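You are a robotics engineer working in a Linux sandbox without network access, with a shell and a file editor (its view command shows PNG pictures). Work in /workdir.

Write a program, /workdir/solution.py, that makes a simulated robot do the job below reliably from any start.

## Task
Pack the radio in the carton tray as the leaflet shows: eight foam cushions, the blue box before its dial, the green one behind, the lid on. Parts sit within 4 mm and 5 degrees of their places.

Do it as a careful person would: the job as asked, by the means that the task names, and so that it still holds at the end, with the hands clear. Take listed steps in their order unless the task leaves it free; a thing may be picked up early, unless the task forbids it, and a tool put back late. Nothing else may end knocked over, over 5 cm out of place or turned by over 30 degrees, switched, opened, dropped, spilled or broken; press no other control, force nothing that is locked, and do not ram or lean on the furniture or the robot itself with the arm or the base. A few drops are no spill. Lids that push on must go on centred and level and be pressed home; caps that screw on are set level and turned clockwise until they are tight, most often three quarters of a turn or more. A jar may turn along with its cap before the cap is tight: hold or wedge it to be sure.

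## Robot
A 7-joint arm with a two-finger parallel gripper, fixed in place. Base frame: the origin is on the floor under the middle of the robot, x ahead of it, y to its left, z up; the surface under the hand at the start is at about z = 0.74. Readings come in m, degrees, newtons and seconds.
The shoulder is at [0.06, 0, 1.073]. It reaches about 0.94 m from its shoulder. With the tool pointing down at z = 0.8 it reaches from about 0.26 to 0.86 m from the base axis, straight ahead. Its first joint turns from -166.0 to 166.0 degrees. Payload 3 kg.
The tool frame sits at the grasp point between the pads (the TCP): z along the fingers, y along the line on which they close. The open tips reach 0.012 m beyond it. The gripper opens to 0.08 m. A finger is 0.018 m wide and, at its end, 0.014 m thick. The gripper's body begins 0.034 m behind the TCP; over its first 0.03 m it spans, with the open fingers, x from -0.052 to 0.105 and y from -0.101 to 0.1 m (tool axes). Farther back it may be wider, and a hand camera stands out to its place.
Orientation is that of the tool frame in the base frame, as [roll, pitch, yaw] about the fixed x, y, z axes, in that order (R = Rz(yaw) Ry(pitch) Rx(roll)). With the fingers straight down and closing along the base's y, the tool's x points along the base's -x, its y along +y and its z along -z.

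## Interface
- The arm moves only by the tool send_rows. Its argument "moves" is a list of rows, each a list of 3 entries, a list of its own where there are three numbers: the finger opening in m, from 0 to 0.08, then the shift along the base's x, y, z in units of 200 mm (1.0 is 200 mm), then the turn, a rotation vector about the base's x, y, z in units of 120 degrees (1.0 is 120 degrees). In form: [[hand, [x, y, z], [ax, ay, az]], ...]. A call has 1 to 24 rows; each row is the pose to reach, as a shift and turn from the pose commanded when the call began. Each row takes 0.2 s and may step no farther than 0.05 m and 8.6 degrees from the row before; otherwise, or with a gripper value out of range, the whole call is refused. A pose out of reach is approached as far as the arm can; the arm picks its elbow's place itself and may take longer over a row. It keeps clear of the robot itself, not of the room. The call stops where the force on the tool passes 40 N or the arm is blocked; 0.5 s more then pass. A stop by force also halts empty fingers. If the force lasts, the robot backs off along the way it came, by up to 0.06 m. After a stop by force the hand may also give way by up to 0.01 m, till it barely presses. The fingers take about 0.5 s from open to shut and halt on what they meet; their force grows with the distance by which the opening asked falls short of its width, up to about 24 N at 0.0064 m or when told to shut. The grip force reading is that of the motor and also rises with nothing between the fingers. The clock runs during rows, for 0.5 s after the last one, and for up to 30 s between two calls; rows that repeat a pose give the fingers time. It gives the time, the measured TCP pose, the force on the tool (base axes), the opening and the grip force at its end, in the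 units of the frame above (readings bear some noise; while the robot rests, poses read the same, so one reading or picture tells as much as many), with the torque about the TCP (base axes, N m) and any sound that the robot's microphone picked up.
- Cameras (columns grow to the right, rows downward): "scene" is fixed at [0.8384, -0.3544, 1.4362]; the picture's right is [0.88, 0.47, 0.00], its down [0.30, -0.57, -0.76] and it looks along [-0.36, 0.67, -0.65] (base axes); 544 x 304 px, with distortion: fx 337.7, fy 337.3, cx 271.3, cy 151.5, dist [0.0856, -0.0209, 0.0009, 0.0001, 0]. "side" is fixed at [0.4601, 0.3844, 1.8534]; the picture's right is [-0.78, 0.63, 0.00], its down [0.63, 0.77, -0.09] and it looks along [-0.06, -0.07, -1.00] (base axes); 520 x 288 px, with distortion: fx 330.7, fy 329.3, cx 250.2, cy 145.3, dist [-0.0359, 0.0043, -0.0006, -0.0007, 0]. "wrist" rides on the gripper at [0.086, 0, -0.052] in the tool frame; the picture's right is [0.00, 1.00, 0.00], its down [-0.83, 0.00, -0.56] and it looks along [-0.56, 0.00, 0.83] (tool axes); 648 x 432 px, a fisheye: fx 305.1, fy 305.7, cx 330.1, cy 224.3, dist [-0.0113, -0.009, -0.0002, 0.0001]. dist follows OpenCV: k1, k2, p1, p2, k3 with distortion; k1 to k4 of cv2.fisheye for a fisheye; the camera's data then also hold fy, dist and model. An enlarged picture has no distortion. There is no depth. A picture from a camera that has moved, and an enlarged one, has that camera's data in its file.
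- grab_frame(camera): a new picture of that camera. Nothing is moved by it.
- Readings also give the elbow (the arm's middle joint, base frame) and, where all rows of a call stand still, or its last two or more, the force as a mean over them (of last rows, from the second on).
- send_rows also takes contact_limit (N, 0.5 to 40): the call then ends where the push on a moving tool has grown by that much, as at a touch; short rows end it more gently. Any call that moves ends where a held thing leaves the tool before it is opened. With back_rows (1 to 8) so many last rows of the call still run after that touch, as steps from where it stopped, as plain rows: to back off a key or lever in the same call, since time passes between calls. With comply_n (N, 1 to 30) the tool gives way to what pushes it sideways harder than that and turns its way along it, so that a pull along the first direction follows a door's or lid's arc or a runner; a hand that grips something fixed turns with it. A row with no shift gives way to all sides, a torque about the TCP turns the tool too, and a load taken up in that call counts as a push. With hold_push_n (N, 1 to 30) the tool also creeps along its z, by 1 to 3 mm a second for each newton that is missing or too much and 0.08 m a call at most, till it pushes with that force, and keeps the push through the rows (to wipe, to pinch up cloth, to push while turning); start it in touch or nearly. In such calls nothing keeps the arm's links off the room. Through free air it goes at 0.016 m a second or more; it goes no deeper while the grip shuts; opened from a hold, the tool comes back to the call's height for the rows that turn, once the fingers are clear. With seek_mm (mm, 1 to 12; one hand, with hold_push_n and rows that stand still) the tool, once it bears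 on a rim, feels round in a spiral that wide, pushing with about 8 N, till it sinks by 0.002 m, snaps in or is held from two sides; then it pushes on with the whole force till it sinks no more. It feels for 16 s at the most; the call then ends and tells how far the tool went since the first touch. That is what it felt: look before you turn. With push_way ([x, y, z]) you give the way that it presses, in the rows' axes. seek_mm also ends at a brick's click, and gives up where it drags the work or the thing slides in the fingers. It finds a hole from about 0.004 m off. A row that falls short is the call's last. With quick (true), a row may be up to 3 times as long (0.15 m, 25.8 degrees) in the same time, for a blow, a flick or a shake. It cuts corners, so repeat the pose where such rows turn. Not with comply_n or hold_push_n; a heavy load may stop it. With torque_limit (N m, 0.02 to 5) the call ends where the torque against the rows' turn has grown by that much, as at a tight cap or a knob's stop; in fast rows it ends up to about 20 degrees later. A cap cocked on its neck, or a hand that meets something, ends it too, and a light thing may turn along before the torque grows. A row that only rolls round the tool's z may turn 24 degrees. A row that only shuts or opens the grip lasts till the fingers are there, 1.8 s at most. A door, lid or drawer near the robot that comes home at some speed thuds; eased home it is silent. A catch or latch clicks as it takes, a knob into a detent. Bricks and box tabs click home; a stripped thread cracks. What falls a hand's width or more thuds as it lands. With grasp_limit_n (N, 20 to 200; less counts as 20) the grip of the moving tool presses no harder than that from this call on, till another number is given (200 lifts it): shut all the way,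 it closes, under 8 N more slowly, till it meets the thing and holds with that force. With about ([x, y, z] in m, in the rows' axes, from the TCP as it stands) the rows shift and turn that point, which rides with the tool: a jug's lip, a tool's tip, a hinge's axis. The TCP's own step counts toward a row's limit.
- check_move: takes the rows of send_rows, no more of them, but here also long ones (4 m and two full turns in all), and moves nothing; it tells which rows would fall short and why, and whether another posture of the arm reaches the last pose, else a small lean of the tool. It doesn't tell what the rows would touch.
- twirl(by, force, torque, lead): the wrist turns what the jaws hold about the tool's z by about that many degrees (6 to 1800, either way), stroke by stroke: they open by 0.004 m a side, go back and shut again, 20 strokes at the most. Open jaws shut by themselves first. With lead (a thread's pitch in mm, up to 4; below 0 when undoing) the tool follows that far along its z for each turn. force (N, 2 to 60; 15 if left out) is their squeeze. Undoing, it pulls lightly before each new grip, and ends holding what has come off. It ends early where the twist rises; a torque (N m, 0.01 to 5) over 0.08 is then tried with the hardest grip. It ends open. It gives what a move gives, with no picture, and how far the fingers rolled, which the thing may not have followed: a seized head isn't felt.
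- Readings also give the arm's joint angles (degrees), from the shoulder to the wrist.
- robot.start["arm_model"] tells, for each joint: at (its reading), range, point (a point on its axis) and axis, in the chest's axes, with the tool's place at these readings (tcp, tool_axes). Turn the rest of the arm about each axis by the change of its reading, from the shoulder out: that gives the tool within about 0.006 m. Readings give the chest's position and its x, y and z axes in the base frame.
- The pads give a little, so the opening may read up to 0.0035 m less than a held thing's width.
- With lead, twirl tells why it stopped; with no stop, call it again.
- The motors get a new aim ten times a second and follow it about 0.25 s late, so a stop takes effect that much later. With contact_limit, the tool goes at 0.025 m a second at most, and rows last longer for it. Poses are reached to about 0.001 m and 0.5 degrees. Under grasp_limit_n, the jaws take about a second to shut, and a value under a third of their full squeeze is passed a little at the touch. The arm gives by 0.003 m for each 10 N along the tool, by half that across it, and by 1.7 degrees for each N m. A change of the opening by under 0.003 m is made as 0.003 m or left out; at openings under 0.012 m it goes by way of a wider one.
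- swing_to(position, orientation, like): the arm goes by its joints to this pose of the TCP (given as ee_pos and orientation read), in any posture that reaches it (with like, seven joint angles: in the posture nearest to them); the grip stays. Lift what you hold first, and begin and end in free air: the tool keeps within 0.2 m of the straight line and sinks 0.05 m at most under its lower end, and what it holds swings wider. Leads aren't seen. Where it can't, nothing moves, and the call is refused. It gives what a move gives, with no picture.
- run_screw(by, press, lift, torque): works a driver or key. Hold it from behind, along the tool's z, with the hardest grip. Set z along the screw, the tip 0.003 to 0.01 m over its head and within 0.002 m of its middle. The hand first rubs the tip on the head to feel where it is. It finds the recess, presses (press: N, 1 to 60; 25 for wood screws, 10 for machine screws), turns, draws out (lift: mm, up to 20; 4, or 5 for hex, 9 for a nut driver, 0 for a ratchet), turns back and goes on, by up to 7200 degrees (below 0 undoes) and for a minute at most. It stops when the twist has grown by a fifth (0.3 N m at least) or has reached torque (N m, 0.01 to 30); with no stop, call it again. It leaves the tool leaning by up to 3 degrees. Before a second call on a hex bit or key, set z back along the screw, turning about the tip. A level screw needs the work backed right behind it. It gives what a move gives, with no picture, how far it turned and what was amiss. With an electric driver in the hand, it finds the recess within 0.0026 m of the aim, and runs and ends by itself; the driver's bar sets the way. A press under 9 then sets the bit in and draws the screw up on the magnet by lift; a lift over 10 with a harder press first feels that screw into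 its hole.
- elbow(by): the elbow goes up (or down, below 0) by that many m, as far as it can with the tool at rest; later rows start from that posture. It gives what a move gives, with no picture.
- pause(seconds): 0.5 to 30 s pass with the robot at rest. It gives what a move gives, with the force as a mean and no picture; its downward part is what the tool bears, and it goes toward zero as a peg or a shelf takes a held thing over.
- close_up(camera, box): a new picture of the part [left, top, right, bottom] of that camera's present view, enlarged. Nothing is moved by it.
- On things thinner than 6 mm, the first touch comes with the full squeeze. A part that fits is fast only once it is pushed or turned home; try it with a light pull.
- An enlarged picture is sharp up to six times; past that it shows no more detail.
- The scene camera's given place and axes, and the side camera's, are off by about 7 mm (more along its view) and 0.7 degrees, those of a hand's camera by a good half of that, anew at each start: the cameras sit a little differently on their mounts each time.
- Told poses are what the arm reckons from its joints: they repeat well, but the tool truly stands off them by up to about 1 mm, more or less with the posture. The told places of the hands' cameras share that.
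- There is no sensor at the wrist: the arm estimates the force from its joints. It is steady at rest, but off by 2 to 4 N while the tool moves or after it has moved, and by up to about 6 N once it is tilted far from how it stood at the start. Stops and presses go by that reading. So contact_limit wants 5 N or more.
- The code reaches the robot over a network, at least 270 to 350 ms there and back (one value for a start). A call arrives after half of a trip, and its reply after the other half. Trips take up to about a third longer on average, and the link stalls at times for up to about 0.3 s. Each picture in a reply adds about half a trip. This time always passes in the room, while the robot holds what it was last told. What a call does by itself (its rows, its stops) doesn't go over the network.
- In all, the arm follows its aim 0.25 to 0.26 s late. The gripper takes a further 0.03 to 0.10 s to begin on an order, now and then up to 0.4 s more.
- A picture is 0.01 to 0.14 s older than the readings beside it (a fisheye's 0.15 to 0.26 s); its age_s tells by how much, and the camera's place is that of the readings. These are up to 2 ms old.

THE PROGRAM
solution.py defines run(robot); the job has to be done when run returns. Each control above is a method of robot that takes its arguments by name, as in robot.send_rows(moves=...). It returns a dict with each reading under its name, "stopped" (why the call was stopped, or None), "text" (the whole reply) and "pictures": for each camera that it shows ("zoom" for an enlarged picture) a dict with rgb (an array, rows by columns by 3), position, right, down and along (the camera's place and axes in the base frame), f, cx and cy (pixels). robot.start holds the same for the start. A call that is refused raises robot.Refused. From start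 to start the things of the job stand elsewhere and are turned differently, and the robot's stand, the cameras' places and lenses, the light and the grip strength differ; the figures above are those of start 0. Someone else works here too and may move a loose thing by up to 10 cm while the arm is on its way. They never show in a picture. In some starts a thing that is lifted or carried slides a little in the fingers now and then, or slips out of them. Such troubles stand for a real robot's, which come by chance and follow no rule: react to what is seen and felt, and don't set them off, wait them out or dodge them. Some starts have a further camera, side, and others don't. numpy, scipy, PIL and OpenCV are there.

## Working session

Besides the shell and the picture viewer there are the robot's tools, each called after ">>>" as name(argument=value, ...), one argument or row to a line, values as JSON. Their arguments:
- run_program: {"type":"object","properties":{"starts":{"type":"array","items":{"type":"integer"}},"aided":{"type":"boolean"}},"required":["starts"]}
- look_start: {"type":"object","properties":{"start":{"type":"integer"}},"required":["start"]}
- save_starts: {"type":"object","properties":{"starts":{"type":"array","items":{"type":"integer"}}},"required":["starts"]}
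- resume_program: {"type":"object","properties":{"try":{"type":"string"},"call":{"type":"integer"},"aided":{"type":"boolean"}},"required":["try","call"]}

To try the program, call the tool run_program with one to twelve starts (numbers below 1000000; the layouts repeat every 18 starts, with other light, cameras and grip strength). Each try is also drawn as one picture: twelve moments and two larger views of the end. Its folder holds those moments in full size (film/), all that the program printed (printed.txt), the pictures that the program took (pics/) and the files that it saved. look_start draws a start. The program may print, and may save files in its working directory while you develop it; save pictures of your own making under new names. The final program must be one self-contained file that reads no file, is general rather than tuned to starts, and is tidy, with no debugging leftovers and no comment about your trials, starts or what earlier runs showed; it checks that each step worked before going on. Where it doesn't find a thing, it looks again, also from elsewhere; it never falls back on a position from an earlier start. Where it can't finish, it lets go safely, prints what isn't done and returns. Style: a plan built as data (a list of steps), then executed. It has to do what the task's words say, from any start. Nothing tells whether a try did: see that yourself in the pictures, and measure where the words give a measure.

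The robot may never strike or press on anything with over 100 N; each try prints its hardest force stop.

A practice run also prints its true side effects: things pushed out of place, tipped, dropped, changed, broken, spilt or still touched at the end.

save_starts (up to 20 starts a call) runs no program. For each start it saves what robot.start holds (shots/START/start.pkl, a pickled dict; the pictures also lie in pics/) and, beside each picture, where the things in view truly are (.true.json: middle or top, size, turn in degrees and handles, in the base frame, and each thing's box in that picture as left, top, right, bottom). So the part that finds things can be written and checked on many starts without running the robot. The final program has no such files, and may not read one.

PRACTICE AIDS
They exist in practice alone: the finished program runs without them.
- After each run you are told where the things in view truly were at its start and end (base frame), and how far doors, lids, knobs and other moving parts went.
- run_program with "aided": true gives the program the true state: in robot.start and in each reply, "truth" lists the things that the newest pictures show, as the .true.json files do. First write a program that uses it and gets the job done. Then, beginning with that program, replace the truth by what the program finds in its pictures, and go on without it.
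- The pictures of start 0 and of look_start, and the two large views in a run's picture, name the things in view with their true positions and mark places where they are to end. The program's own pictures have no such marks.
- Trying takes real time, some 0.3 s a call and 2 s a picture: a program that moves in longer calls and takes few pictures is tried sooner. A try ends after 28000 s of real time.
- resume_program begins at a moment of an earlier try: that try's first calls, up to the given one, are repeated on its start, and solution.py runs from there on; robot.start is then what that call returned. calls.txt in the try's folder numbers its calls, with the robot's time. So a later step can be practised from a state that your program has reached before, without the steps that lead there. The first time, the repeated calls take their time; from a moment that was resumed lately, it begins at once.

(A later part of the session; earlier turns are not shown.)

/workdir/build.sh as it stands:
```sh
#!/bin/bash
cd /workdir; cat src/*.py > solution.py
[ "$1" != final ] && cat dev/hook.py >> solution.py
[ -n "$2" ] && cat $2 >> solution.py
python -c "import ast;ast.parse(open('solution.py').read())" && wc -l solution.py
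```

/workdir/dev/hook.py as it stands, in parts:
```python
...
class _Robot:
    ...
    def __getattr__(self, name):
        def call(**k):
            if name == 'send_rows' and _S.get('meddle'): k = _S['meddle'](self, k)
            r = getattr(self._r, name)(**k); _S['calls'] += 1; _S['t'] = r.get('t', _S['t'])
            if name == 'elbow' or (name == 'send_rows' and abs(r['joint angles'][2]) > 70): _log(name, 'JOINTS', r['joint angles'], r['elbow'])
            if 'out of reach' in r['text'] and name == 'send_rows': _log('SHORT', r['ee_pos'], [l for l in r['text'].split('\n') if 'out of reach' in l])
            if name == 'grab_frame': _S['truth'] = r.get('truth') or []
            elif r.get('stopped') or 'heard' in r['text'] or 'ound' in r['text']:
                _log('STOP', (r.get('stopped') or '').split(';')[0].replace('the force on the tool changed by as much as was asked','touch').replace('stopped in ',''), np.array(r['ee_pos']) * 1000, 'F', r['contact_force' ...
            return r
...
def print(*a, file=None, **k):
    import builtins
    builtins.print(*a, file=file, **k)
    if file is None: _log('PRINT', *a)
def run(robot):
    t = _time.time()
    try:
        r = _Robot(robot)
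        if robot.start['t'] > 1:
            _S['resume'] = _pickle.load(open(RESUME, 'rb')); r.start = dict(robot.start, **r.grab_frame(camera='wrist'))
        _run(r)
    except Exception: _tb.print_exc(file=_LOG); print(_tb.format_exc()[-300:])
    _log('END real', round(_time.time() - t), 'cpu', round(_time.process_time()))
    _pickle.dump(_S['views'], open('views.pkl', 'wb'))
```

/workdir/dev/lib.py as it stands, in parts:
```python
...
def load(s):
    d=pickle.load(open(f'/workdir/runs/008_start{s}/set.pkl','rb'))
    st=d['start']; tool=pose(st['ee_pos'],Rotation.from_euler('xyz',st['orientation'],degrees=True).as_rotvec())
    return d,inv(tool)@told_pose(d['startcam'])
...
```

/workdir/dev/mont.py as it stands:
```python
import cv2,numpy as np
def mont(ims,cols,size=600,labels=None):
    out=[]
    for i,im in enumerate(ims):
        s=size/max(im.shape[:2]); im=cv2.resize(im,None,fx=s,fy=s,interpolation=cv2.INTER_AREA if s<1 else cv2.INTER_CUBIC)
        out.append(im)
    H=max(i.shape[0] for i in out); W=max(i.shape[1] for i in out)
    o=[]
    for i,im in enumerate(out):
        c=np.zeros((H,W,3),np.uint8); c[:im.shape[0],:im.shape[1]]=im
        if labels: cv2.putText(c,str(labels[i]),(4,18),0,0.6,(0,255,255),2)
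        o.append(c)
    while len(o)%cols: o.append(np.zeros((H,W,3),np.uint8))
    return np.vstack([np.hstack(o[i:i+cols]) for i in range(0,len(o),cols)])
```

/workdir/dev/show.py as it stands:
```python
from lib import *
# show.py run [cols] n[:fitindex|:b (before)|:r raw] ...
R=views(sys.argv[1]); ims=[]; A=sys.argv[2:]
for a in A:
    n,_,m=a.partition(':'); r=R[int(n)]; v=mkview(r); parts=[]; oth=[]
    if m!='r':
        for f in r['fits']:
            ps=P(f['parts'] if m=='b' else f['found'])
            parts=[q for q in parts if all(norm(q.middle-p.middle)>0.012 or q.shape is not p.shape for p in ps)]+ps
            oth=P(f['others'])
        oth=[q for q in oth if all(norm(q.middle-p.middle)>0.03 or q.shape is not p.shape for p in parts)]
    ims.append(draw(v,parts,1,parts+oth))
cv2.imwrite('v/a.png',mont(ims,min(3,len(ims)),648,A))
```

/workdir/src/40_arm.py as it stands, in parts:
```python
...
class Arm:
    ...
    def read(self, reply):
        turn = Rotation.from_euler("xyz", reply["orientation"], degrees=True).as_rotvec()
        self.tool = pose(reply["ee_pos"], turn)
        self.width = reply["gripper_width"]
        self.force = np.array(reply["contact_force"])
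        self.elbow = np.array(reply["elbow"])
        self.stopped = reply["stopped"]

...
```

```bash
cd /workdir && grep -E "STEP" runs/024_start13/log.txt | tr '\n' ';' | cut -c1-1500; echo; sed -n '1,90p' runs/024_start13/log.txt | grep -v JOINTS | cut -c1-170
```

```text
[0 0s] STEP 1 find the tray;[35 101s] STEP 2 low cushion 1;[58 152s] STEP 3 low cushion 2;[83 206s] STEP 4 low cushion 2;[104 246s] STEP 5 low cushion 3;[127 297s] STEP 6 low cushion 4;[145 342s] STEP 7 low cushion 4;[175 412s] STEP 8 low cushion 2;[196 452s] STEP 9 low cushion 4;[221 504s] STEP 10 low cushion 1;[242 545s] STEP 11 radio;[265 595s] STEP 12 find the dial;[268 603s] STEP 13 blue box;[290 658s] STEP 14 blue box;[320 734s] STEP 15 blue box;[344 785s] STEP 16 green box;[361 825s] STEP 17 green box;[385 877s] STEP 18 high cushion 1;[410 937s] STEP 19 high cushion 2;[435 998s] STEP 20 high cushion 3;[462 1064s] STEP 21 high cushion 4;[489 1132s] STEP 22 lid;[500 1163s] STEP 23 lid;[536 1249s] STEP 24 high cushion 3;

[0 0s] STEP 1 find the tray
[13 19s] discover 13 [('low', [165, 538, 775]), ('green', [728, -21, 811])] missing {}
[17 59s]   v7+8 inspect trayx1 0.84/500 moved [-1.1  0.1 -2.5][ 0.  -0.8  0.1] vs [-0.5 -0.4  0.7] yaw 0.2 tilt 0.8/0
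[17 59s]   v7+8 inspect trayx1 0.83/500 moved [ 0.1 -0.   0.2][-0.1 -0.4 -0. ] vs [-0.4 -0.2  0.9] yaw 0.1 tilt 0.4/0
[35 101s]   v15+16 inspect trayx1 0.85/500 moved [ 0.2 -0.6 -1.9][-0.   0.3 -0.2] vs [ 0.3 -0.3 -1. ] yaw -0.1 tilt 0.1/0
[35 101s]   v15+16 inspect trayx1 0.85/500 moved [-0.  0.  0.][-0.  -0.1 -0. ] vs [ 0.3 -0.3 -1. ] yaw -0.1 tilt 0.1/0
[35 101s] skew [-1.  -2.   3.6] [-0.1 -0.   0.3]
[35 101s] STEP 2 low cushion 1
[39 111s]   v17+18 inspect lowx1 0.72/405 moved [-1.8  2.1 -1.4][0.2 0.5 0.5] vs [ 0.9  0.2 -0.2] yaw 0.1 tilt 0.6/0
[39 111s]   v17+18 inspect lowx1 0.72/405 moved [ 0.2 -0.1 -0. ][0.1 0.2 0.1] vs [ 1.   0.2 -0.2] yaw 0.2 tilt 0.2/0
[39 111s] CHOOSE low (-71, -46, 3.7, 0) ((-19, 10, 35), 'head 28 pitch 0')
[42 120s]   v19 pick lowx1 0.80/151 moved [ 0.4 -1.   0. ][ 0.  -0.1  0.2] vs [-0.   0.6 -0.1] yaw 0.4 tilt 0.1/0
[45 125s] fingers 0 -> 12.4 F [ 0.7 -0.5  0.4]
[49 134s]   v20 see_held lowx1 0.81/85 moved [-2.7 -0.  -6.5][0.2 2.  0.1] 
[49 134s]   v20 see_group trayx1 0.87/134 moved [ 0.2 -0.4  0.5][-0.  -0.1  0.1] vs [ 0.7 -0.3  0.3] yaw 0.0 tilt 0.1/0
[50 136s]   err [-0.1 -0.4  0.2] [0.2 0.1 0. ]
[51 139s] STOP row 2: touch [520.3 274.7 786.4] F [0.7, -0.7, 3.4] w 0.009
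[51 139s]   err [-0.1 -0.5  3.8] [ 0.1  0.2 -0.1]
[51 139s] lower True [-0.5 -0.1  3.8][ 0.2  0.  -0.1] [ 0.7 -0.7  3.4]
[58 152s]   v21+22 see_group trayx2 0.81/717 moved [-1.2 -1.8 -0.6][-0.3 -0.1 -0.1] vs [-0.2 -0.2 -0.8] yaw -0.1 tilt 0.3/0
[58 152s]   v21+22 is_seated lowx1 0.72/244 moved [-0.   0.8 -0.1][ 0.  -0.1  0.3] vs [ 0.6 -0.3 -0.4] yaw 0.2 tilt 0.1/0
[58 152s] STEP 3 low cushion 2
[62 162s]   v23+24 inspect lowx1 0.70/405 moved [-1.6 -2.7 -0.9][-0.9 -0.  -0.7] vs [ 0.9 -0.1  0.2] yaw 0.3 tilt 0.8/0
[62 162s]   v23+24 inspect lowx1 0.70/405 moved [-0.   0.3 -0.1][-0.2 -0.  -0. ] vs [ 0.9 -0.1  0.2] yaw 0.3 tilt 0.2/0
[62 162s] CHOOSE low (71, -46, 3.7, 90) ((-19, 10, 35), 'head -66 pitch 0')
[64 166s]   v25 pick lowx1 0.72/152 moved [-0.2 -0.7 -0. ][-0.  -0.  -0.1] vs [1.5 0.3 0.1] yaw 0.1 tilt 0.2/0
[67 172s] fingers 0 -> 13.3 F [-0.1 -0.2  1.3]
[70 178s]   v26 see_held lowx1 0.85/89 moved [-1.5 -0.4 -4.5][ 0.   3.  -0.6] 
[70 178s]   v26 see_group trayx2 0.81/148 moved [ 0.1 -0.4  0.6][0.1 0.  0. ] vs [ 0.1 -0.3  0.4] yaw -0.1 tilt 0.1/0
[71 180s]   err [-0.3  0.1  0.4] [-0.  -0.1  0. ]
[72 182s]   err [-0.2  0.1  1.9] [-0.2 -0.1  0. ]
[72 182s] lower True [0.1 0.1 1.8][0.1 0.2 0. ] [-0.4 -0.5  3.9]
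[79 196s]   v27+28 see_group trayx3 0.65/956 moved [ 4.6 -1.8 -0.4][-0.3  0.  -0.1] vs [-0.  -0.2 -0.6] yaw -0.2 tilt 0.3/0
[79 196s]   v27+28 is_seated lowx1 0.75/248 moved [ 0.4  0.7 -0.1][ 0.1 -0.   0.5] vs [ 1.  -1.  -0.4] yaw 0.3 tilt 0.1/0
[79 196s]   v27+28 is_seated lowx1 0.72/312 moved [-0.1  4.9 -0.2][-0.2  0.   0.6] vs [ 0.4 -0.1 -0.5] yaw 0.4 tilt 0.2/0
[79 196s] SEATED False low (71, -46, 3.7, 90)
[83 206s]   v29+30 is_seated lowx1 0.82/276 moved [-0.1  4.9  0.3][-0.1  0.1  0.5] vs [ 0.3 -0.1 -0. ] yaw 0.3 tilt 0.2/0
[83 206s] SEATED False low (71, -46, 3.7, 90)
[83 206s] STEP 4 low cushion 2
[87 215s]   v31+32 inspect lowx1 0.67/327 moved [-0.1  4.6  0.3][-0.7 -0.2  0.5] vs [ 0.5 -0.1  0. ] yaw 0.3 tilt 0.7/0
[87 215s]   v31+32 inspect lowx1 0.69/361 moved [-0.1  0.3 -0. ][-0.2 -0.  -0.1] vs [ 0.5 -0.1  0. ] yaw 0.2 tilt 0.2/0
[87 215s] CHOOSE low (71, -46, 3.7, 90) ((-19, 10, 35), 'head -18 pitch 0')
[89 219s]   v33 pick lowx1 0.79/144 moved [0.1 0.1 0.1][-0.   0.1 -0. ] vs [ 0.3 -0.1  0.1] yaw 0.2 tilt 0.2/0
[92 225s] fingers 0 -> 12.4 F [-0.2 -0.7  2.2]
[95 228s]   v34 see_held lowx1 0.80/85 moved [-2.4 -0.6 -6.9][ 0.   1.3 -0.2] 
[95 228s]   v34 see_group trayx2 0.76/162 moved [  3.9 -10.7   0.5][ 0.1  0.  -2.4] vs [ 0.1 -0.1  0.3] yaw 0.4 tilt 0.1/0
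[96 230s]   err [-0.2 -0.3  0.4] [ 0.1  0.1 -0.2]
[97 233s] STOP row 2: touch [638.  381.1 786.6] F [0.5, -0.8, 3.3] w 0.009
[97 233s]   err [-0.2 -0.2  3.8] [ 0.1  0.1 -0.1]
[97 233s] lower True [0.1 0.2 3.8][-0.  -0.2 -0.1] [ 0.5 -0.8  3.3]
[104 246s]   v35+36 see_group trayx3 0.74/948 moved [ 1.5  0.2 -0.8][-0.4  0.2 -1. ] vs [-0.2  0.2 -1. ] yaw -0.6 tilt 0.4/0
[104 246s]   v35+36 is_seated lowx1 0.75/251 moved [0.5 0.7 0. ][ 0.1 -0.   1. ] vs [ 0.  -0.5 -0.3] yaw 0.4 tilt 0.1/0
[104 246s]   v35+36 is_seated lowx1 0.69/314 moved [ 0.1  1.5 -0.1][-0.1  0.   1.1] vs [ 0.9  0.1 -0.4] yaw 0.5 tilt 0.1/0
[104 246s] STEP 5 low cushion 3
[108 257s]   v37+38 inspect lowx1 0.73/346 moved [ 3.8 -4.3  1.5][ 0.  -0.4 -0.3] vs [ 0.4 -0.5 -0.3] yaw 0.3 tilt 0.3/0
[108 257s]   v37+38 inspect lowx1 0.73/346 moved [-0.1 -0.  -0. ][-0.  -0.1  0. ] vs [ 0.4 -0.5 -0.3] yaw 0.3 tilt 0.1/0
[108 257s] CHOOSE low (71, 46, 3.7, 180) ((-19, 10, 35), 'head 12 pitch 0')
[111 265s]   v39 pick lowx1 0.79/129 moved [-0.   0.5 -0.1][ 0.   0.1 -0.1] vs [ 0.1 -0.2 -0.4] yaw 0.2 tilt 0.0/0
[114 271s] fingers 0 -> 11.5 F [ 0.3 -0.4  0.6]
[118 280s]   v40 see_held lowx1 0.73/106 moved [-1.5  0.1 -4.1][ 0.  -0.3 -0.1] 
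[118 280s]   v40 see_group trayx3 0.73/309 moved [ 0.  -0.9 -0.3][-0.1 -0.1  0.2] vs [ 0.5 -0.2 -0.5] yaw -0.4 tilt 0.1/0
[119 282s]   err [-0.2 -0.   0.2] [-0.1 -0.3  0. ]
[120 284s] STOP row 2: touch [574.5 463.1 787.2] F [0.7, -0.6, 1.0] w 0.009
[120 284s]   err [-0.1  0.3  2.3] [-0.1 -0.3  0. ]
[120 284s] lower True [-0.2  0.   2.2][0.3 0.1 0. ] [ 0.7 -0.6  1. ]
[127 297s]   v41+42 see_group trayx4 0.72/1175 moved [ 0.5  1.9 -0.8][-0.2  0.   0.4] vs [ 0.2  0.2 -1. ] yaw -1.0 tilt 0.2/0
[127 297s]   v41+42 is_seated lowx1 0.82/234 moved [ 0.7  0.9 -0.2][0.1 0.1 0.8] vs [ 1.2 -0.3 -0.5] yaw -0.2 tilt 0.1/0
[127 297s]   v41+42 is_seated lowx1 0.70/313 moved [ 0.2  1.3 -0.3][-0.1  0.   1. ] vs [ 0.9  0.1 -0.6] yaw -0.0 tilt 0.1/0
[127 297s]   v41+42 is_seated lowx1 0.71/325 moved [ 0.4  0.1 -0.3][-0.   0.1  0.9] vs [ 0.6  0.4 -0.6] yaw -0.1 tilt 0.1/0
[127 297s] STEP 6 low cushion 4
[131 309s]   v43+44 inspect lowx1 0.72/405 moved [ 1.2  0.8 -2.5][0.  0.1 0.2] vs [ 1. -0.  0.] yaw 0.3 tilt 0.2/0
[131 309s]   v43+44 inspect lowx1 0.72/405 moved [ 0.1 -0.  -0. ][ 0.  0. -0.] vs [ 1. -0.  0.] yaw 0.3 tilt 0.0/0
[131 309s] CHOOSE low (-71, 46, 3.7, 270) ((-19, 10, 35), 'head -84 pitch 0')
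[134 317s]   v45 pick lowx1 0.82/129 moved [-0.1  1.  -0.3][ 0.1  0.  -0. ] vs [ 1.6  0.7 -0.3] yaw 0.2 tilt 0.1/0
[137 322s] fingers 0 -> 12.9 F [-0.5 -0.8  0.7]
[139 326s] STOP row 7: the held thing left the tool [257.6 559.2 867.6] F [-0.5, 0.0, 0.6] w 0.0
[141 330s] discover 9 [('green', [728, -21, 811]), ('low', [155, 538, 775])] missing {}
[141 330s] NEAR [258. 559. 868.] [('foam c', [155, 538, 777], 90), ('foam c', [240, 612, 777], 90)]
[145 342s]   v47+48 see_group trayx4 0.72/1168 moved [ 0.1  0.2 -0.8][-0.2  0.   0. ] vs [ 0.1  0.5 -1. ] yaw -1.0 tilt 0.2/0
[145 342s]   v47+48 is_seated lowx1 0.82/234 moved [ 0.7  0.9 -0.2][0.1 0.1 0.8] vs [ 1.2 -0.  -0.5] yaw -0.2 tilt 0.1/0
[145 342s]   v47+48 is_seated lowx1 0.69/313 moved [ 0.2  1.3 -0.3][-0.1  0.   1. ] vs [ 0.8  0.3 -0.6] yaw 0.0 tilt 0.1/0
[145 342s]   v47+48 is_seated lowx1 0.72/325 moved [ 0.4  0.2 -0.3][-0.   0.2  0.8] vs [ 0.5  0.6 -0.6] yaw -0.1 tilt 0.2/0
[145 342s] STEP 7 low cushion 4
[149 354s]   v49+50 inspect lowx1 0.73/405 moved [-0.8  0.7  1.2][0.1 0.5 0.1] vs [ 1.   0.  -0.4] yaw -0.0 tilt 0.6/90
[149 354s]   v49+50 inspect lowx1 0.72/405 moved [ 0.2 -0.  -0. ][0.1 0.2 0.1] vs [ 1.1  0.  -0.4] yaw 0.0 tilt 0.2/90
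[149 354s] CHOOSE low (-71, 46, 3.7, 270) ((10, -19, 35), 'head -79 pitch 0')
[151 358s]   v51 pick lowx1 0.73/153 moved [-0.6 -0.3  0.2][-0.1 -0.  -0.1] vs [ 1.3  0.7 -0.3] yaw -0.1 tilt 0.2/90
[154 363s] fingers 0 -> 12.6 F [-0.3 -0.8  0.5]
[157 370s]   v52 see_held lowx1 0.75/90 moved [ 0.   0.  -4.9][-0.1  1.7 -0.1] 
[157 370s]   v52 see_group trayx4 0.72/326 moved [ 0.9  0.9 -0.1][-0.3  0.   0. ] vs [-0.2  1.7 -0.3] yaw -1.0 tilt 0.3/0
```

```bash
cd /workdir && for s in 0 7 9 12 13 16; do echo "== $s"; grep -E "see_held|fingers 0|left the tool" runs/024_start$s/log.txt | sed -E 's/\[[0-9]+ [0-9]+s\] +//; s/see_held //; s/moved //; s/ F \[.*//' | tr '\n' ' ' | sed 's/fingers 0 ->/\n/g' | cut -c1-150; echo; done
```

```text
== 0

 12.2 v20 lowx1 0.89/99 [ 0.3 -1.  -8.3][-0.2 -2.  -0.4]  
 12.9 v26 lowx1 0.87/84 [-2.4 -1.8 -4.7][-0.1  2.8  0.2]  
 9.9 v32 lowx1 0.80/97 [-1.5 -0.3 -7.5][ 0.  -0.2 -0.4]  
 12.2 v38 lowx1 0.74/98 [ 0.1 -1.6 -7.2][-0.  -0.3 -0.1]  
 15.9 STOP row 4: the held thing left the tool [565.5 142.6 889.6] 
 15.9 v50 radiox1 0.79/111 [ 0.4 -1.  -0.1][-0.1  0.2 -0.2] vs [ 1.  -0.1  0.5] yaw -0.0 tilt 0.2/0 
 14.7 v57 bluex1 0.94/74 [ 0.  -1.4  0. ][-0.   0.  -0.1]  v58 bluex1 0.89/74 [-0.2  0.1  0.6][ 0.1 -0.4  0. ]  
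 14.7 v64 greenx1 0.93/74 [ 0.1 -0.7  0. ][-0.   0.  -0.4]  v65 greenx1 0.90/71 [0. 0. 0.][-0. -0. -0.]  
 30.6 v71 highx1 0.78/110 [-0.  -1.7  0.4][ 0.1 -1.1 -0.2]  

== 7

 13.1 v20 lowx1 0.77/98 [-1.7  0.2 -6. ][ 0.1 -0.4 -0.1]  
 12.5 v26 lowx1 0.83/99 [ 1.5  0.5 -1.4][ 0.2  1.9 -0.5]  
 13.3 v32 lowx1 0.81/100 [-0.4 -0.2 -5.3][-0.1 -1.5 -0.3]  
 12.6 v38 lowx1 0.78/106 [-0.8 -0.  -1.9][ 0.1  0.4 -0.2]  
 15.8 STOP row 4: the held thing left the tool [764.8  99.7 889.5] 
 15.8 v50 radiox1 0.79/110 [ 0.1  0.1 -0.1][ 0.1  0.1 -0. ] vs [-1.   0.2  0.7] yaw 0.5 tilt 0.3/0 
 14.7 STOP row 9: the held thing left the tool [777.4 164.2 975.2] 
 14.7 v63 bluex1 0.92/71 [ 0.1 -0.2  0. ][ 0.1  0.  -0.2]  v64 bluex1 0.89/67 [ 0.   0.2 -0. ][-0.2  0.1  0.2]  
 14.7 v70 greenx1 0.91/83 [-0.1  0.3 -0.2][-0.1  0.  -0.2]  v71 greenx1 0.87/77 [-0.1  0.1 -0.2][0.1 0.  0. ]  
 41.6 v77 highx1 0.76/110 [-1.3 -0.6  0.1][-0.1  0.  -0. ]  
 46.2 v83 highx1 0.74/120 [0.3 0.4 0.4][-0.3  0.1  0.4]  
 29.1 v89 highx1 0.83/109 [-0.3 -0.5 -0.7][ 0.8  1.3 -0. ]  
 46.1 v95 highx1 0.83/103 [1.  0.3 2.9][ 0.2 -1.6 -0.2]  
 15.2 v105 lidx1 0.74/79 [-0.3  0.7 -0.2][ 0.2  0.1 -0. ] vs [-0.5 -0.1  0.7] yaw 0.7 tilt 0.3/0 

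== 9

 11.5 v20 lowx1 0.84/90 [-0.5 -1.1 -0.4][ 0.1 -0.1 -0. ]  
 10.3 v26 lowx1 0.85/91 [1.2 0.3 0.7][-0.   1.6 -0.9]  
 10.1 v32 lowx1 0.76/107 [ 1.3 -1.  -0.4][ 0.   0.4 -0.6]  
 11.0 v38 lowx1 0.77/105 [-3.   0.2 -0.8][-0.1  0.1 -0.4]  
 15.8 v44 radiox1 0.76/112 [ 0.6 -0.  -0.3][-0.2  0.2 -0.4] vs [-1.7  0.8 -0.3] yaw 0.6 tilt 0.4/0 
 14.6 v51 bluex1 0.94/73 [-0.1  0.4 -0. ][ 0.1 -0.  -0.5]  v52 bluex1 0.89/70 [0.1 0.  0.1][ 0.4 -0.   0.1]  
 14.4 v58 greenx1 0.69/82 [-0.   0.2 -0.1][ 0.   0.  -0.3]  v59 greenx1 0.72/75 [-0.3  0.4 -0.6][ 0.1  0.3 -0. ]  
 30.7 v65 highx1 0.75/104 [ 0.5 -0.9  0.6][ 0.1  0.1 -0.5]  
 32.4 v71 highx1 0.76/108 [ 1.6  0.8 -0.5][ 0.  -0.2 -0.8]  
 29.8 v77 highx1 0.80/107 [-0.1  0.8  0.1][-0.  -1.2 -0.8]  
 28.3 v83 highx1 0.74/121 [-0.1  0.6 -0.3][ 0.1  0.9 -0.6]  
 29.3 v89 highx1 0.82/107 [ 3.1  0.  -0.3][ 0.  -0.9 -0.1]  
 16.1 v99 lidx1 0.75/95 [ 0.3  0.3 -0.3][-0.3  0.1 -0.5] vs [-0.9 -0.1 -0.2] yaw 0.4 tilt 0.3/0 

== 12

 13.4 v20 lowx1 0.80/89 [ 1.6  0.3 -6.8][-0.2  1.3  0.3]  
 13.1 v26 lowx1 0.79/89 [-0.8 -0.4 -1.2][-0.2 -0.5  0.2]  
 13.1 v34 lowx1 0.81/92 [-1.3  0.3 -3.3][-0.1  1.4 -0.1]  
 13.4 v40 lowx1 0.76/98 [-0.7 -0.1 -7.7][-0.2 -0.6  0.2]  
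 13.1 v46 lowx1 0.73/98 [-0.6 -0.4 -6.1][-0.4 -1.1  0.4]  
 16.0 v52 radiox1 0.87/97 [-0.8 -1.  -1. ][-0.1 -0.7 -0. ] vs [-0.6  2.4  0.6] yaw -0.6 tilt 0.6/0 
 14.1 v59 bluex1 0.93/80 [-0.8  0.1 -0.5][ 0.2 -0.1  0.2]  v60 bluex1 0.89/79 [ 0. -0. -0.][-0.1  0.  -0. ]  
 14.7 v66 greenx1 0.87/77 [-0.2 -0.3 -0.2][-0.2 -0.   0.4]  v67 greenx1 0.76/76 [-0.2  0.  -0.2][ 0.1 -0.   0. ]  
 34.2 v73 highx1 0.72/115 [ 0.1 -0.5 -0.6][0.1 0.9 0.4]  
 32.6 v79 highx1 0.72/116 [-1.7 -0.1 -0.5][0.  0.6 0.4]  
 43.5 v85 highx1 0.69/114 [-0.5 -0.3 -0.5][0.1 0.  0.3]  
 43.5 v91 highx1 0.76/103 [ 0.6 -0.4  0.5][-0.1  0.2  0.2]  
 16.0 v97 lidx1 0.68/76 [-1.7 -0.6  0.1][-0.2  0.1  0.4] vs [-0.7  1.7  0.5] yaw -0.0 tilt 0.2/0 

== 13

 12.4 v20 lowx1 0.81/85 [-2.7 -0.  -6.5][0.2 2.  0.1]  
 13.3 v26 lowx1 0.85/89 [-1.5 -0.4 -4.5][ 0.   3.  -0.6]  
 12.4 v34 lowx1 0.80/85 [-2.4 -0.6 -6.9][ 0.   1.3 -0.2]  
 11.5 v40 lowx1 0.73/106 [-1.5  0.1 -4.1][ 0.  -0.3 -0.1]  
 12.9 STOP row 7: the held thing left the tool [257.6 559.2 867.6] 
 12.6 v52 lowx1 0.75/90 [ 0.   0.  -4.9][-0.1  1.7 -0.1]  
 12.0 v62 lowx1 0.79/86 [-0.5 -0.6 -8.2][0.  3.9 0.1]  
 12.6 v68 lowx1 0.74/97 [-4.  -0.6 -7.3][-0.  -0.7  0.1]  
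 11.3 v76 lowx1 0.74/101 [ 0.4 -0.9 -5.8][ 0.2 -0.8  0.2]  
 15.9 v82 radiox1 0.73/111 [-0.  -1.5  0. ][-0.2  0.   0. ] vs [ 1.1  0.  -0.3] yaw 0.4 tilt 0.2/0 
 14.3 STOP row 4: the held thing left the tool [695.7   8.8 909.2] 
 14.3 STOP row 3: the held thing left the tool [693.8   8.3 986.8] 
 14.3 v109 bluex1 0.91/80 [ 0.  -0.4 -0.1][-0.1  0.  -0.4]  v110 bluex1 0.88/77 [ 0.1  0.3 -0. ][-0.1  0.  -0. ]  
 14.7 STOP row 3: the held thing left the tool [725.7 -22.8 965.2] 
 14.7 v122 greenx1 0.90/76 [ 0.  -0.4 -0. ][-0.1  0.  -0.1]  v123 greenx1 0.86/71 [-0.   0.1 -0.1][0. 0. 0.]  
 46.2 v129 highx1 0.66/111 [-2.3 -0.8  2.6][ 0.1 -1.6  0.1]  
 44.6 v135 highx1 0.81/109 [-0.  -0.4  0.7][-0.  -0.6 -0.1]  
 28.8 v141 highx1 0.78/110 [-0.5 -0.5 -0.5][-0.1 -0.1  0.1]  
 46.0 v147 highx1 0.71/110 [ 1.9 -0.1  0.4][-0.4  0.   0.1]  
 16.1 v161 lidx1 0.73/81 [-0.4 -0.  -0.4][0.  0.  0.2] vs [0.9 0.8 0.8] yaw 0.1 tilt 0.2/0 

== 16

 14.6 v20 lowx1 0.84/94 [1.5 0.5 2.3][ 0.7 -1.6  0.1]  
 12.2 v26 lowx1 0.80/96 [2.5 0.5 0.5][ 0.5 -1.   0.4]  
 10.0 v32 lowx1 0.76/107 [ 0.1  0.4 -0.3][-0.2  0.1  0.5]  
 14.0 v38 lowx1 0.80/107 [0.9 0.5 0.4][-0.5 -0.2  0.6]  
 15.9 v44 radiox1 0.86/96 [-0.3  0.4  0.1][-0.3 -0.2  0.1] vs [-0.4 -0.5 -0.5] yaw -0.2 tilt 0.6/1 
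 14.6 v51 bluex1 0.94/80 [-0.2  0.5 -0.2][-0.2 -0.1  0.7]  v52 bluex1 0.90/77 [-0.1 -0.1 -0.1][ 0.1  0.  -0.2]  
 14.6 STOP row 4: the held thing left the tool [858.1  11.2 974.6] 
 14.6 v67 greenx1 0.90/83 [-0.3  0.2 -0.3][ 0.2 -0.1  0.1]  v68 greenx1 0.91/78 [-0.1  0.4 -0.1][-0.1 -0.   0. ]  
 41.8 v74 highx1 0.78/116 [1.9 0.4 0.3][-0.1  0.5 -0.3]  STOP row 1: the held thing left the tool [707.1 136.9 829.9] 
 29.7 v83 highx1 0.73/120 [-0.8 -1.   1.7][-0.1  2.4  0.4]  
 31.6 v89 highx1 0.69/115 [-0.4  0.9 -0.6][-0.3 -0.1  0.9]  
 37.3 v95 highx1 0.73/112 [-2.4  0.7  1.1][-0.1 -1.8  0.5]  
 44.8 v101 highx1 0.76/102 [-0.1  0.7  0. ][ 1.2 -0.3  0.4]  
 15.9 v111 lidx1 0.75/80 [-0.5  0.7 -0.3][-0.2 -0.   0.5] vs [ 0.3 -0.6  0.1] yaw -0.1 tilt 0.1/0 
```

```bash
cd /workdir && python dev/show.py 024_start0 20:r 20:b 20 32:r 32:b 32; for r in 020 021 022; do for d in runs/${r}_start{0,7,12,13}; do [ -d $d ] && { echo $d; grep -E "see_held low|held.*low" $d/log.txt | head -4 | cut -c1-140; }; done; done
```

```text
runs/020_start0
runs/022_start12
[40 111s]   v17 see_held lowx1 0.78/95 moved [0.1 0.3 0. ][1.2 0.  0.1]2 
[40 111s]   v17 see_held lowx1 0.81/95 moved [-0.3  0.3 -1. ][1.2 1.7 0.1]1 
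[56 142s]   v21 see_held lowx1 0.65/97 moved [0.1 0.3 0. ][1.2 0.  0.5]-2 
[56 142s]   v21 see_held lowx1 0.72/96 moved [ 3.2  0.2 -2.4][ 0.8 -0.4  0.3]-6 
runs/022_start13
[52 132s]   v20 see_held lowx1 0.65/93 moved [-0.3 -0.5 -0.3][ 0.6 -0.1 -0.1]-1 
[52 132s]   v20 see_held lowx1 0.85/91 moved [-1.4 -0.5 -2. ][0.7 1.3 0.1]-2 
[69 162s]   v24 see_held lowx1 0.78/90 moved [-0.4  0.  -0.3][ 0.9 -0.1 -0.1]-0 
[69 162s]   v24 see_held lowx1 0.80/95 moved [-0.5  0.1 -2.9][ 0.8  2.7 -0.7]-4 grep: runs/020_start0/log.txt: No such file or directory
```

View /workdir/v/a.png

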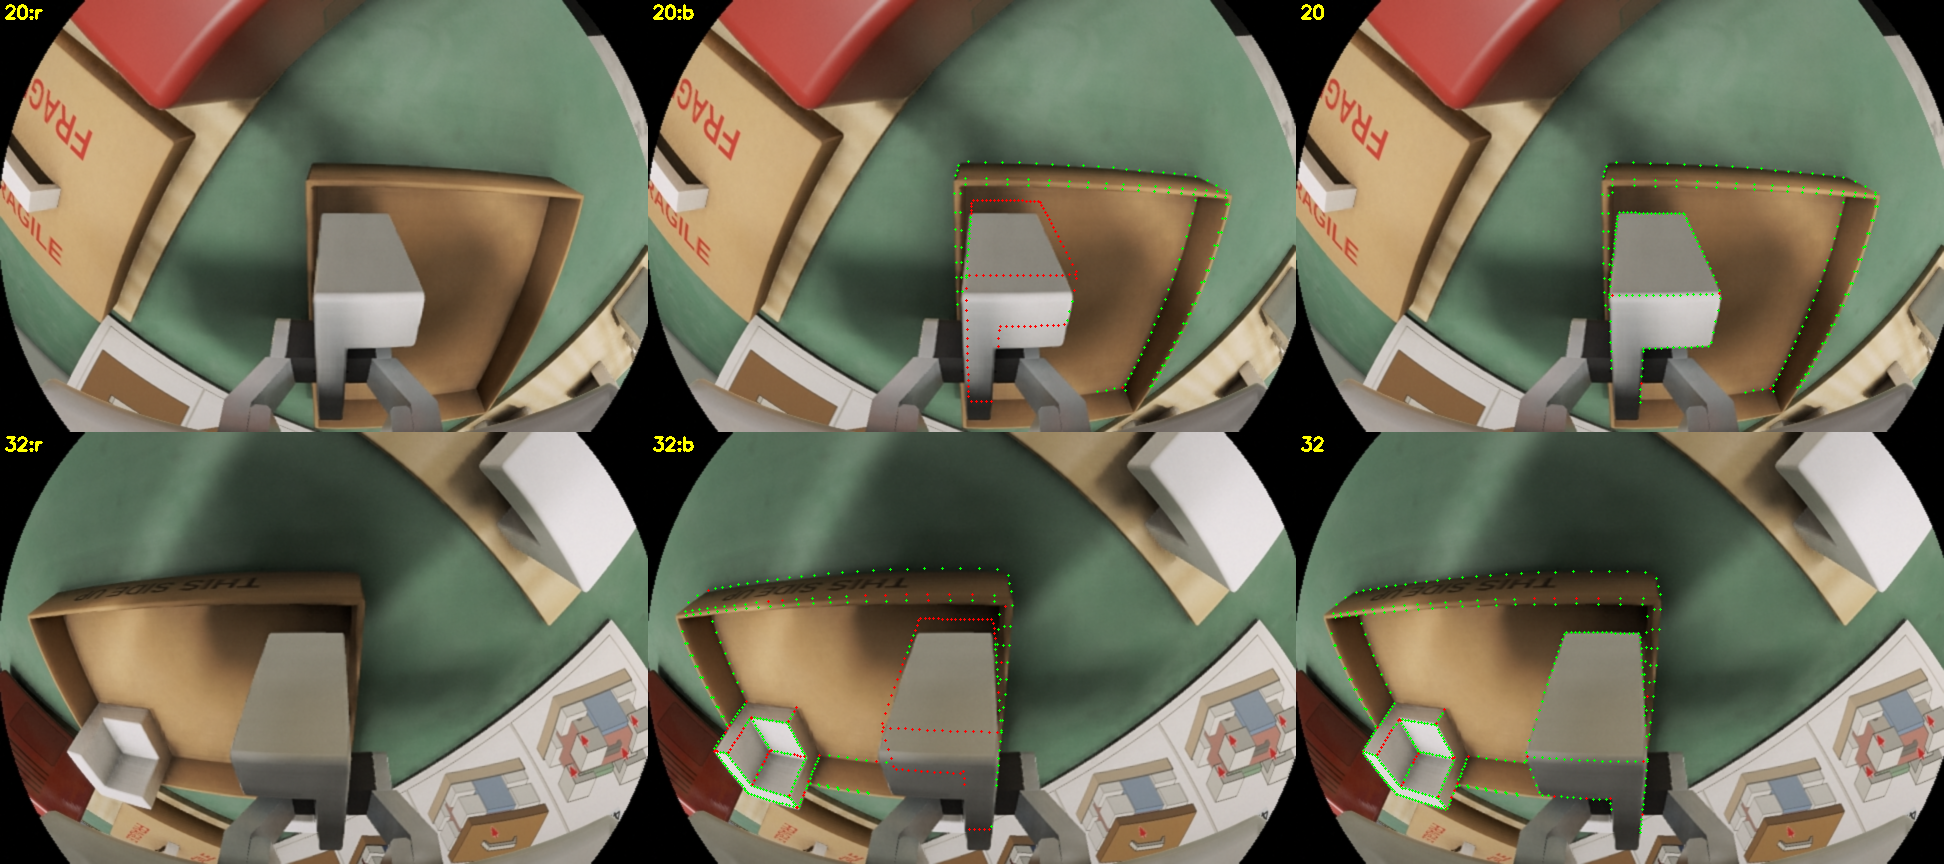

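```bash
cd /workdir && grep -n -A32 "def pick" src_v1/60_steps.py | cut -c1-170; grep -n -B1 -A8 "^HOLDS" src_v1/60_steps.py | cut -c1-200; sed -n '36,52p' runs/024_start0/calls.txt | cut -c1-260
```

```text
82:    def pick(self, part, choice):
83-        scene, arm = self.scene, self.arm
84-        arm.opening = choice.hold.opening * MM
85-        if not scene.travel(raised(part.pose @ choice.grip, HOVER)):
86-            return False
87-        found = fit(scene.look(), [part], scene.standing(part), CLOSELY)
88-        if found.score < GOOD_SCORE:
89-            return False
90-        part.pose = found.parts[0].pose
91-        grasp = levelled(part.pose, part.pose[2, 3]) @ choice.grip
92-        if arm.move(raised(grasp, 0.025)) and arm.move(grasp, touch=8):
93-            arm.set_fingers(0)
94-            if 0.35 < arm.width / MM / choice.hold.width < 1.2:
95-                scene.loose.remove(part)
96-                scene.held, scene.grip, scene.grip_width = part, inv(part.pose) @ arm.tool, choice.hold.width * MM
97-                if part.shape in BOXES:
98-                    scene.racks.append(Part(RACK, raised(part.pose, -2 * MM)))
99-                arm.move(raised(arm.aim, 0.035), step=0.012, free=False)
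100-                return True
101-        arm.set_fingers(choice.hold.opening * MM)
102-        arm.move(raised(arm.aim, HOVER))
103-        return False
104-
105-    def observe(self):
106-        """Looks at the held part and at the pack; tells whether the part is still in the fingers."""
107-        scene = self.scene
108-        if self.arm.width < 4 * MM:
109-            return False
110-        view = scene.look()
111-        scene.see_held(view)
112-        if scene.held.shape is not LID:
113-            scene.see_pack(view)
114-        return True
5-Hold = namedtuple("Hold", "tips heading width opening aside", defaults=[(0, 0)])
6:HOLDS = {
7-    LOW_CAP: [Hold((10, -19, 38), 0, 18, 32, (3.5, 0)), Hold((-19, 10, 38), 90, 18, 32, (0, 3.5))],
8-    HIGH_CAP: [Hold((2, 0, 41), 0, 56, 68, (-3.5, -8.5)), Hold((0, 2, 41), 90, 56, 68, (-8.5, -3.5))],
9-    RADIO: [Hold((0, 0, 93), 0, 16, 34)],
10-    BLUE_BOX: [Hold((0, 0, 109), 0, 15, 27), Hold((0, 0, 112), 0, 15, 27)],
11-    GREEN_BOX: [Hold((0, 0, 109), 0, 15, 27), Hold((0, 0, 112), 0, 15, 27)],
12-    LID: [Hold((0, 0, 31), 0, 16.5, 36)],
13-}
14-HOVER = 0.05
36 107.4 s send_rows
37 107.7 s grab_frame
38 112.8 s send_rows
39 113.2 s grab_frame
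40 119.4 s send_rows
41 123.2 s send_rows
42 123.6 s grab_frame
43 125.2 s send_rows
44 127.3 s send_rows
45 129.0 s send_rows
46 130.7 s send_rows
47 135.7 s send_rows
48 137.7 s send_rows
49 138.2 s grab_frame
50 139.9 s send_rows
51 142.5 s send_rows
52 144.1 s send_rows
```

```bash
cd /workdir && sed -n '224,244p' runs/024_start0/calls.txt | tr '\n' ';'; ls runs/024_start0/film; python dev/show.py 024_start0 70 71 72:r 73:r 74:r 76:r
```

```text
224 530.0 s send_rows;225 532.6 s send_rows;226 534.3 s send_rows;227 539.8 s send_rows;228 541.9 s send_rows;229 542.3 s grab_frame;230 544.2 s send_rows;231 547.0 s send_rows;232 549.1 s send_rows;233 555.3 s send_rows;234 557.2 s send_rows;235 560.5 s send_rows;236 563.7 s send_rows;237 565.1 s send_rows;238 566.7 s send_rows;239 570.0 s send_rows;240 570.4 s grab_frame;241 575.3 s send_rows;242 575.7 s grab_frame;243 580.8 s send_rows;244 581.2 s grab_frame;00_0s.png
01_54s.png
02_97s.png
03_127s.png
04_167s.png
05_237s.png
06_302s.png
07_420s.png
08_522s.png
09_664s.png
10_959s.png
11_1016s.png
```

View /workdir/v/a.png

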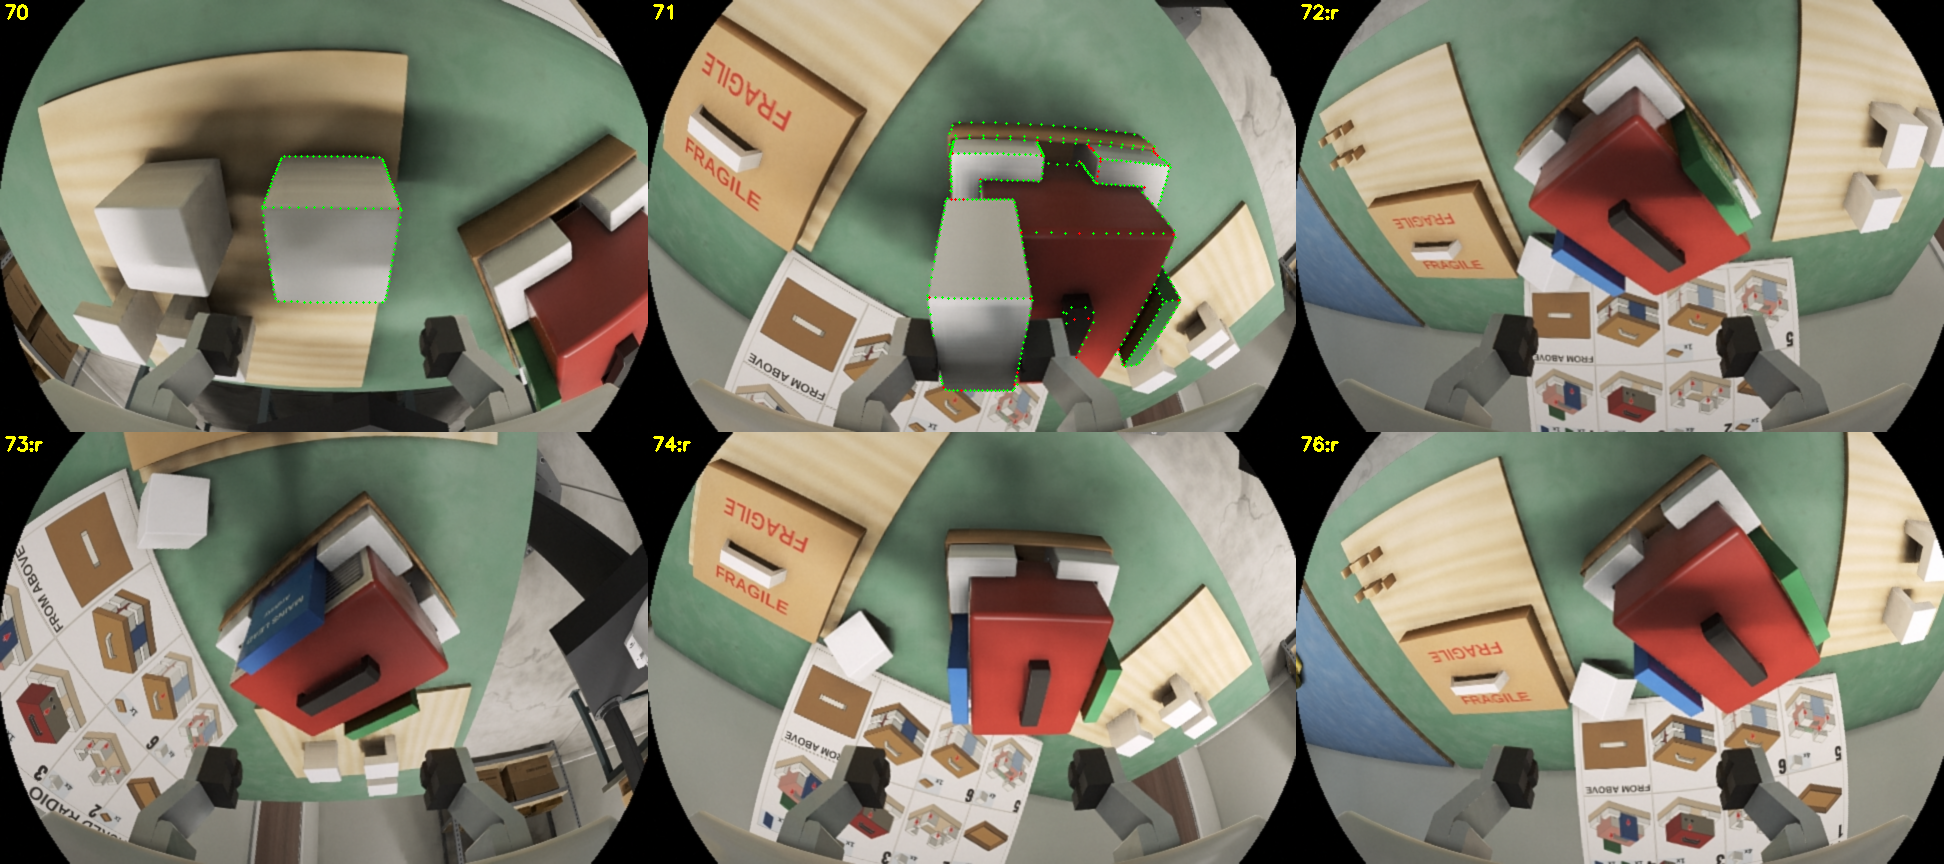

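```bash
cd /workdir && python - <<'E'
s=open('dev/hook.py').read()
s=s.replace("""            if name == 'elbow' or""","""            if name == 'send_rows' and _S.get('film') and _S['film']():
                f = self._r.grab_frame(camera='wrist'); _S['calls'] += 1; _S.setdefault('frames', []).append((f"{_S['calls']} w{r['gripper_width'] * 1000:.1f} F{np.array(r['contact_force'])}", cv2.imencode('.png', f['pictures']['wrist']['rgb'])[1]))
            if name == 'elbow' or""")
s=s.replace("""    _pickle.dump(_S['views'], open""","""    _pickle.dump(_S.get('frames', []), open('frames.pkl', 'wb'))
    _pickle.dump(_S['views'], open""")
open('dev/hook.py','w').write(s)
E
cat > dev/frames.py <<'E'
import sys,pickle,glob,cv2
sys.path.insert(0,'/workdir/dev')
from mont import mont
F=pickle.load(open(glob.glob(f'/workdir/runs/{sys.argv[1]}*')[0]+'/frames.pkl','rb'))
a,b=(int(sys.argv[2]),int(sys.argv[3])) if len(sys.argv)>2 else (0,12)
print(len(F)); F=F[a:b]
cv2.imwrite('v/a.png',mont([cv2.imdecode(p,1)[60:,100:560,::-1].copy() for n,p in F],4,460,[n for n,p in F]))
E
cat > /tmp/x.py <<'E'
RESUME='/workdir/runs/024_start0/state11.pkl'
_S['until']='high cushion 2'
_S['film']=lambda: _S['packer'].scene.held is not None or _S['k']==1 and _S['calls']>14
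MOST_TRIES=1
E
./build.sh dev /tmp/x.py
```

```text
1384 solution.py
```

>>> resume_program(
  try="024_start0",
  call=215,
  aided=true,
)

```text
start 0: the program ran to its end; ended at 586 s after 43 calls; force stops 0; side effects: none; picture: runs/025_start0/film.png
truly, at the start (base frame, m): shallow carton tray middle [0.51, 0.381, 0.757], turned 83.0 degrees; foam cushion cap middle [0.125, 0.545, 0.777], turned -43.0 degrees; foam cushion cap middle [0.192, 0.483, 0.777], turned 47.0 degrees; foam cushion cap middle [0.26, 0.421, 0.777], turned 137.0 degrees; foam cushion cap middle [0.328, 0.494, 0.777], turned -133.0 degrees; foam cushion cap middle [0.26, 0.556, 0.777], turned 179.0 degrees; foam cushion cap middle [0.193, 0.619, 0.777], turned -87.0 degrees; foam cushion cap middle [0.328, 0.63, 0.777], turned 5.0 degrees; foam cushion cap middle [0.396, 0.567, 0.777], turned 91.0 degrees; red table radio middle [0.565, 0.143, 0.802], turned 37.0 degrees; blue lead box middle [0.682, 0.042, 0.811], turned 44.0 degrees; green aerial box middle [0.712, 0.01, 0.811], turned 44.0 degrees; carton lid with a handle middle [0.757, 0.224, 0.773], turned -46.0 degrees; board for foam cushions middle [0.274, 0.571, 0.744], turned -43.0 degrees; leaflet for the packed radio middle [0.694, 0.586, 0.873], turned -46.0 degrees
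truly, at the end (base frame, m): shallow carton tray middle [0.505, 0.378, 0.757], turned 82.0 degrees; foam cushion cap middle [0.45, 0.315, 0.772], turned -8.0 degrees; foam cushion cap middle [0.469, 0.455, 0.772], turned -98.0 degrees; foam cushion cap middle [0.56, 0.442, 0.772], turned 172.0 degrees; foam cushion cap middle [0.54, 0.302, 0.772], turned 82.0 degrees; foam cushion cap middle [0.26, 0.556, 0.777], turned 178.0 degrees; foam cushion cap middle [0.193, 0.619, 0.777], turned -137.0 degrees; foam cushion cap middle [0.328, 0.63, 0.777], turned 79.0 degrees; foam cushion cap middle [0.539, 0.303, 0.842], turned 117.0 degrees; red table radio middle [0.504, 0.379, 0.815], turned 82.0 degrees; blue lead box middle [0.567, 0.368, 0.804], turned 82.0 degrees; green aerial box middle [0.441, 0.387, 0.804], turned 82.0 degrees; carton lid with a handle middle [0.757, 0.224, 0.773], turned -46.0 degrees; board for the radio middle [0.71, 0.165, 0.755], turned -46.0 degrees; leaflet for the packed radio middle [0.694, 0.586, 0.873], turned -46.0 degrees
Stopped because dev stop. Not done: high cushion 2, high cushion 3, high cushion 4, lid
```

```bash
cd /workdir && python dev/frames.py 025 0 16; cat runs/025_start0/log.txt | cut -c1-170 | head -30
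```

```text
14
[1 0s] STEP 1 high cushion 1
[5 515s]   v1+2 inspect highx1 0.77/319 moved [4.1 3.1 3.6][0.4 0.2 0.6] vs [ 0.5 -0.3  0.3] yaw -36.3 tilt 0.3/90
[5 515s]   v1+2 inspect highx1 0.77/318 moved [ 0.1 -0.1 -0. ][ 0.1  0.1 -0. ] vs [ 0.5 -0.3  0.3] yaw -36.3 tilt 0.1/90
[5 515s] CHOOSE high (-70.1, -45.1, 52, 0) ((2, 0, 41), 'head 123 pitch 0')
[8 526s]   v3 pick highx1 0.87/117 moved [ 0.6 -0.7 -0.1][ 0.  -0.1 -0.2] vs [-0.4 -0.3  0.1] yaw -36.5 tilt 0.1/90
[11 533s] fingers 0 -> 29.2 F [-1.9 -0.4  6.7]
[18 543s]   v4 see_held highx1 0.78/110 moved [-0.7 -1.5 -0.5][ 0.2 -0.9 -0.7] 
[18 543s]   v4 see_group trayx8 0.79/294 moved [0.4 0.7 0.3][ 0.  -0.  -0.1] vs [-0.4 -0.9  0.1] yaw -0.1 tilt 0.0/0
[20 546s]   err [-0.4 -0.1  0.5] [ 0.  -0.1  0.2]
[22 549s]   err [-0.4 -0.6 -0.2] [ 0.  -0.1  0.2]
[22 549s] lower True [-0.6  0.3 -0.2][-0.1 -0.1  0.2] [-1.1 -0.4  2.8]
[42 582s]   v5+6 see_group trayx9 0.77/1306 moved [-0.7  0.6 -0.1][-0.   0.2 -0.3] vs [-0.1 -0.7 -0.3] yaw 0.6 tilt 0.2/0
[42 582s]   v5+6 see_group radiox2 0.76/473 moved [ 0.3 -0.  -0.1][-0.   0.2  0. ] vs [ 0.7 -0.9 -0.2] yaw 0.5 tilt 0.2/0
[42 582s]   v5+6 is_seated bluex1 0.83/94 moved [-0.4  0.   0.1][-0.   0.  -0.1] vs [ 0.7  0.2 -0.2] yaw 0.5 tilt 0.0/0
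[42 582s]   v5+6 is_seated greenx1 0.85/138 moved [0.1 0.1 0. ][ 0.  -0.  -0.2] vs [ 0.7 -0.7 -0.3] yaw 0.6 tilt 0.0/0
[42 582s]   v5+6 is_seated highx1 0.75/288 moved [-0.1 -0.1  0.4][ 0.1 -0.   0. ] vs [ 1.3 -0.4  0.1] yaw -34.5 tilt 0.1/90
[42 582s] STEP 2 high cushion 2
[42 582s] PRINT Stopped because dev stop. Not done: high cushion 2, high cushion 3, high cushion 4, lid
[43 586s] END real 97 cpu 5
```

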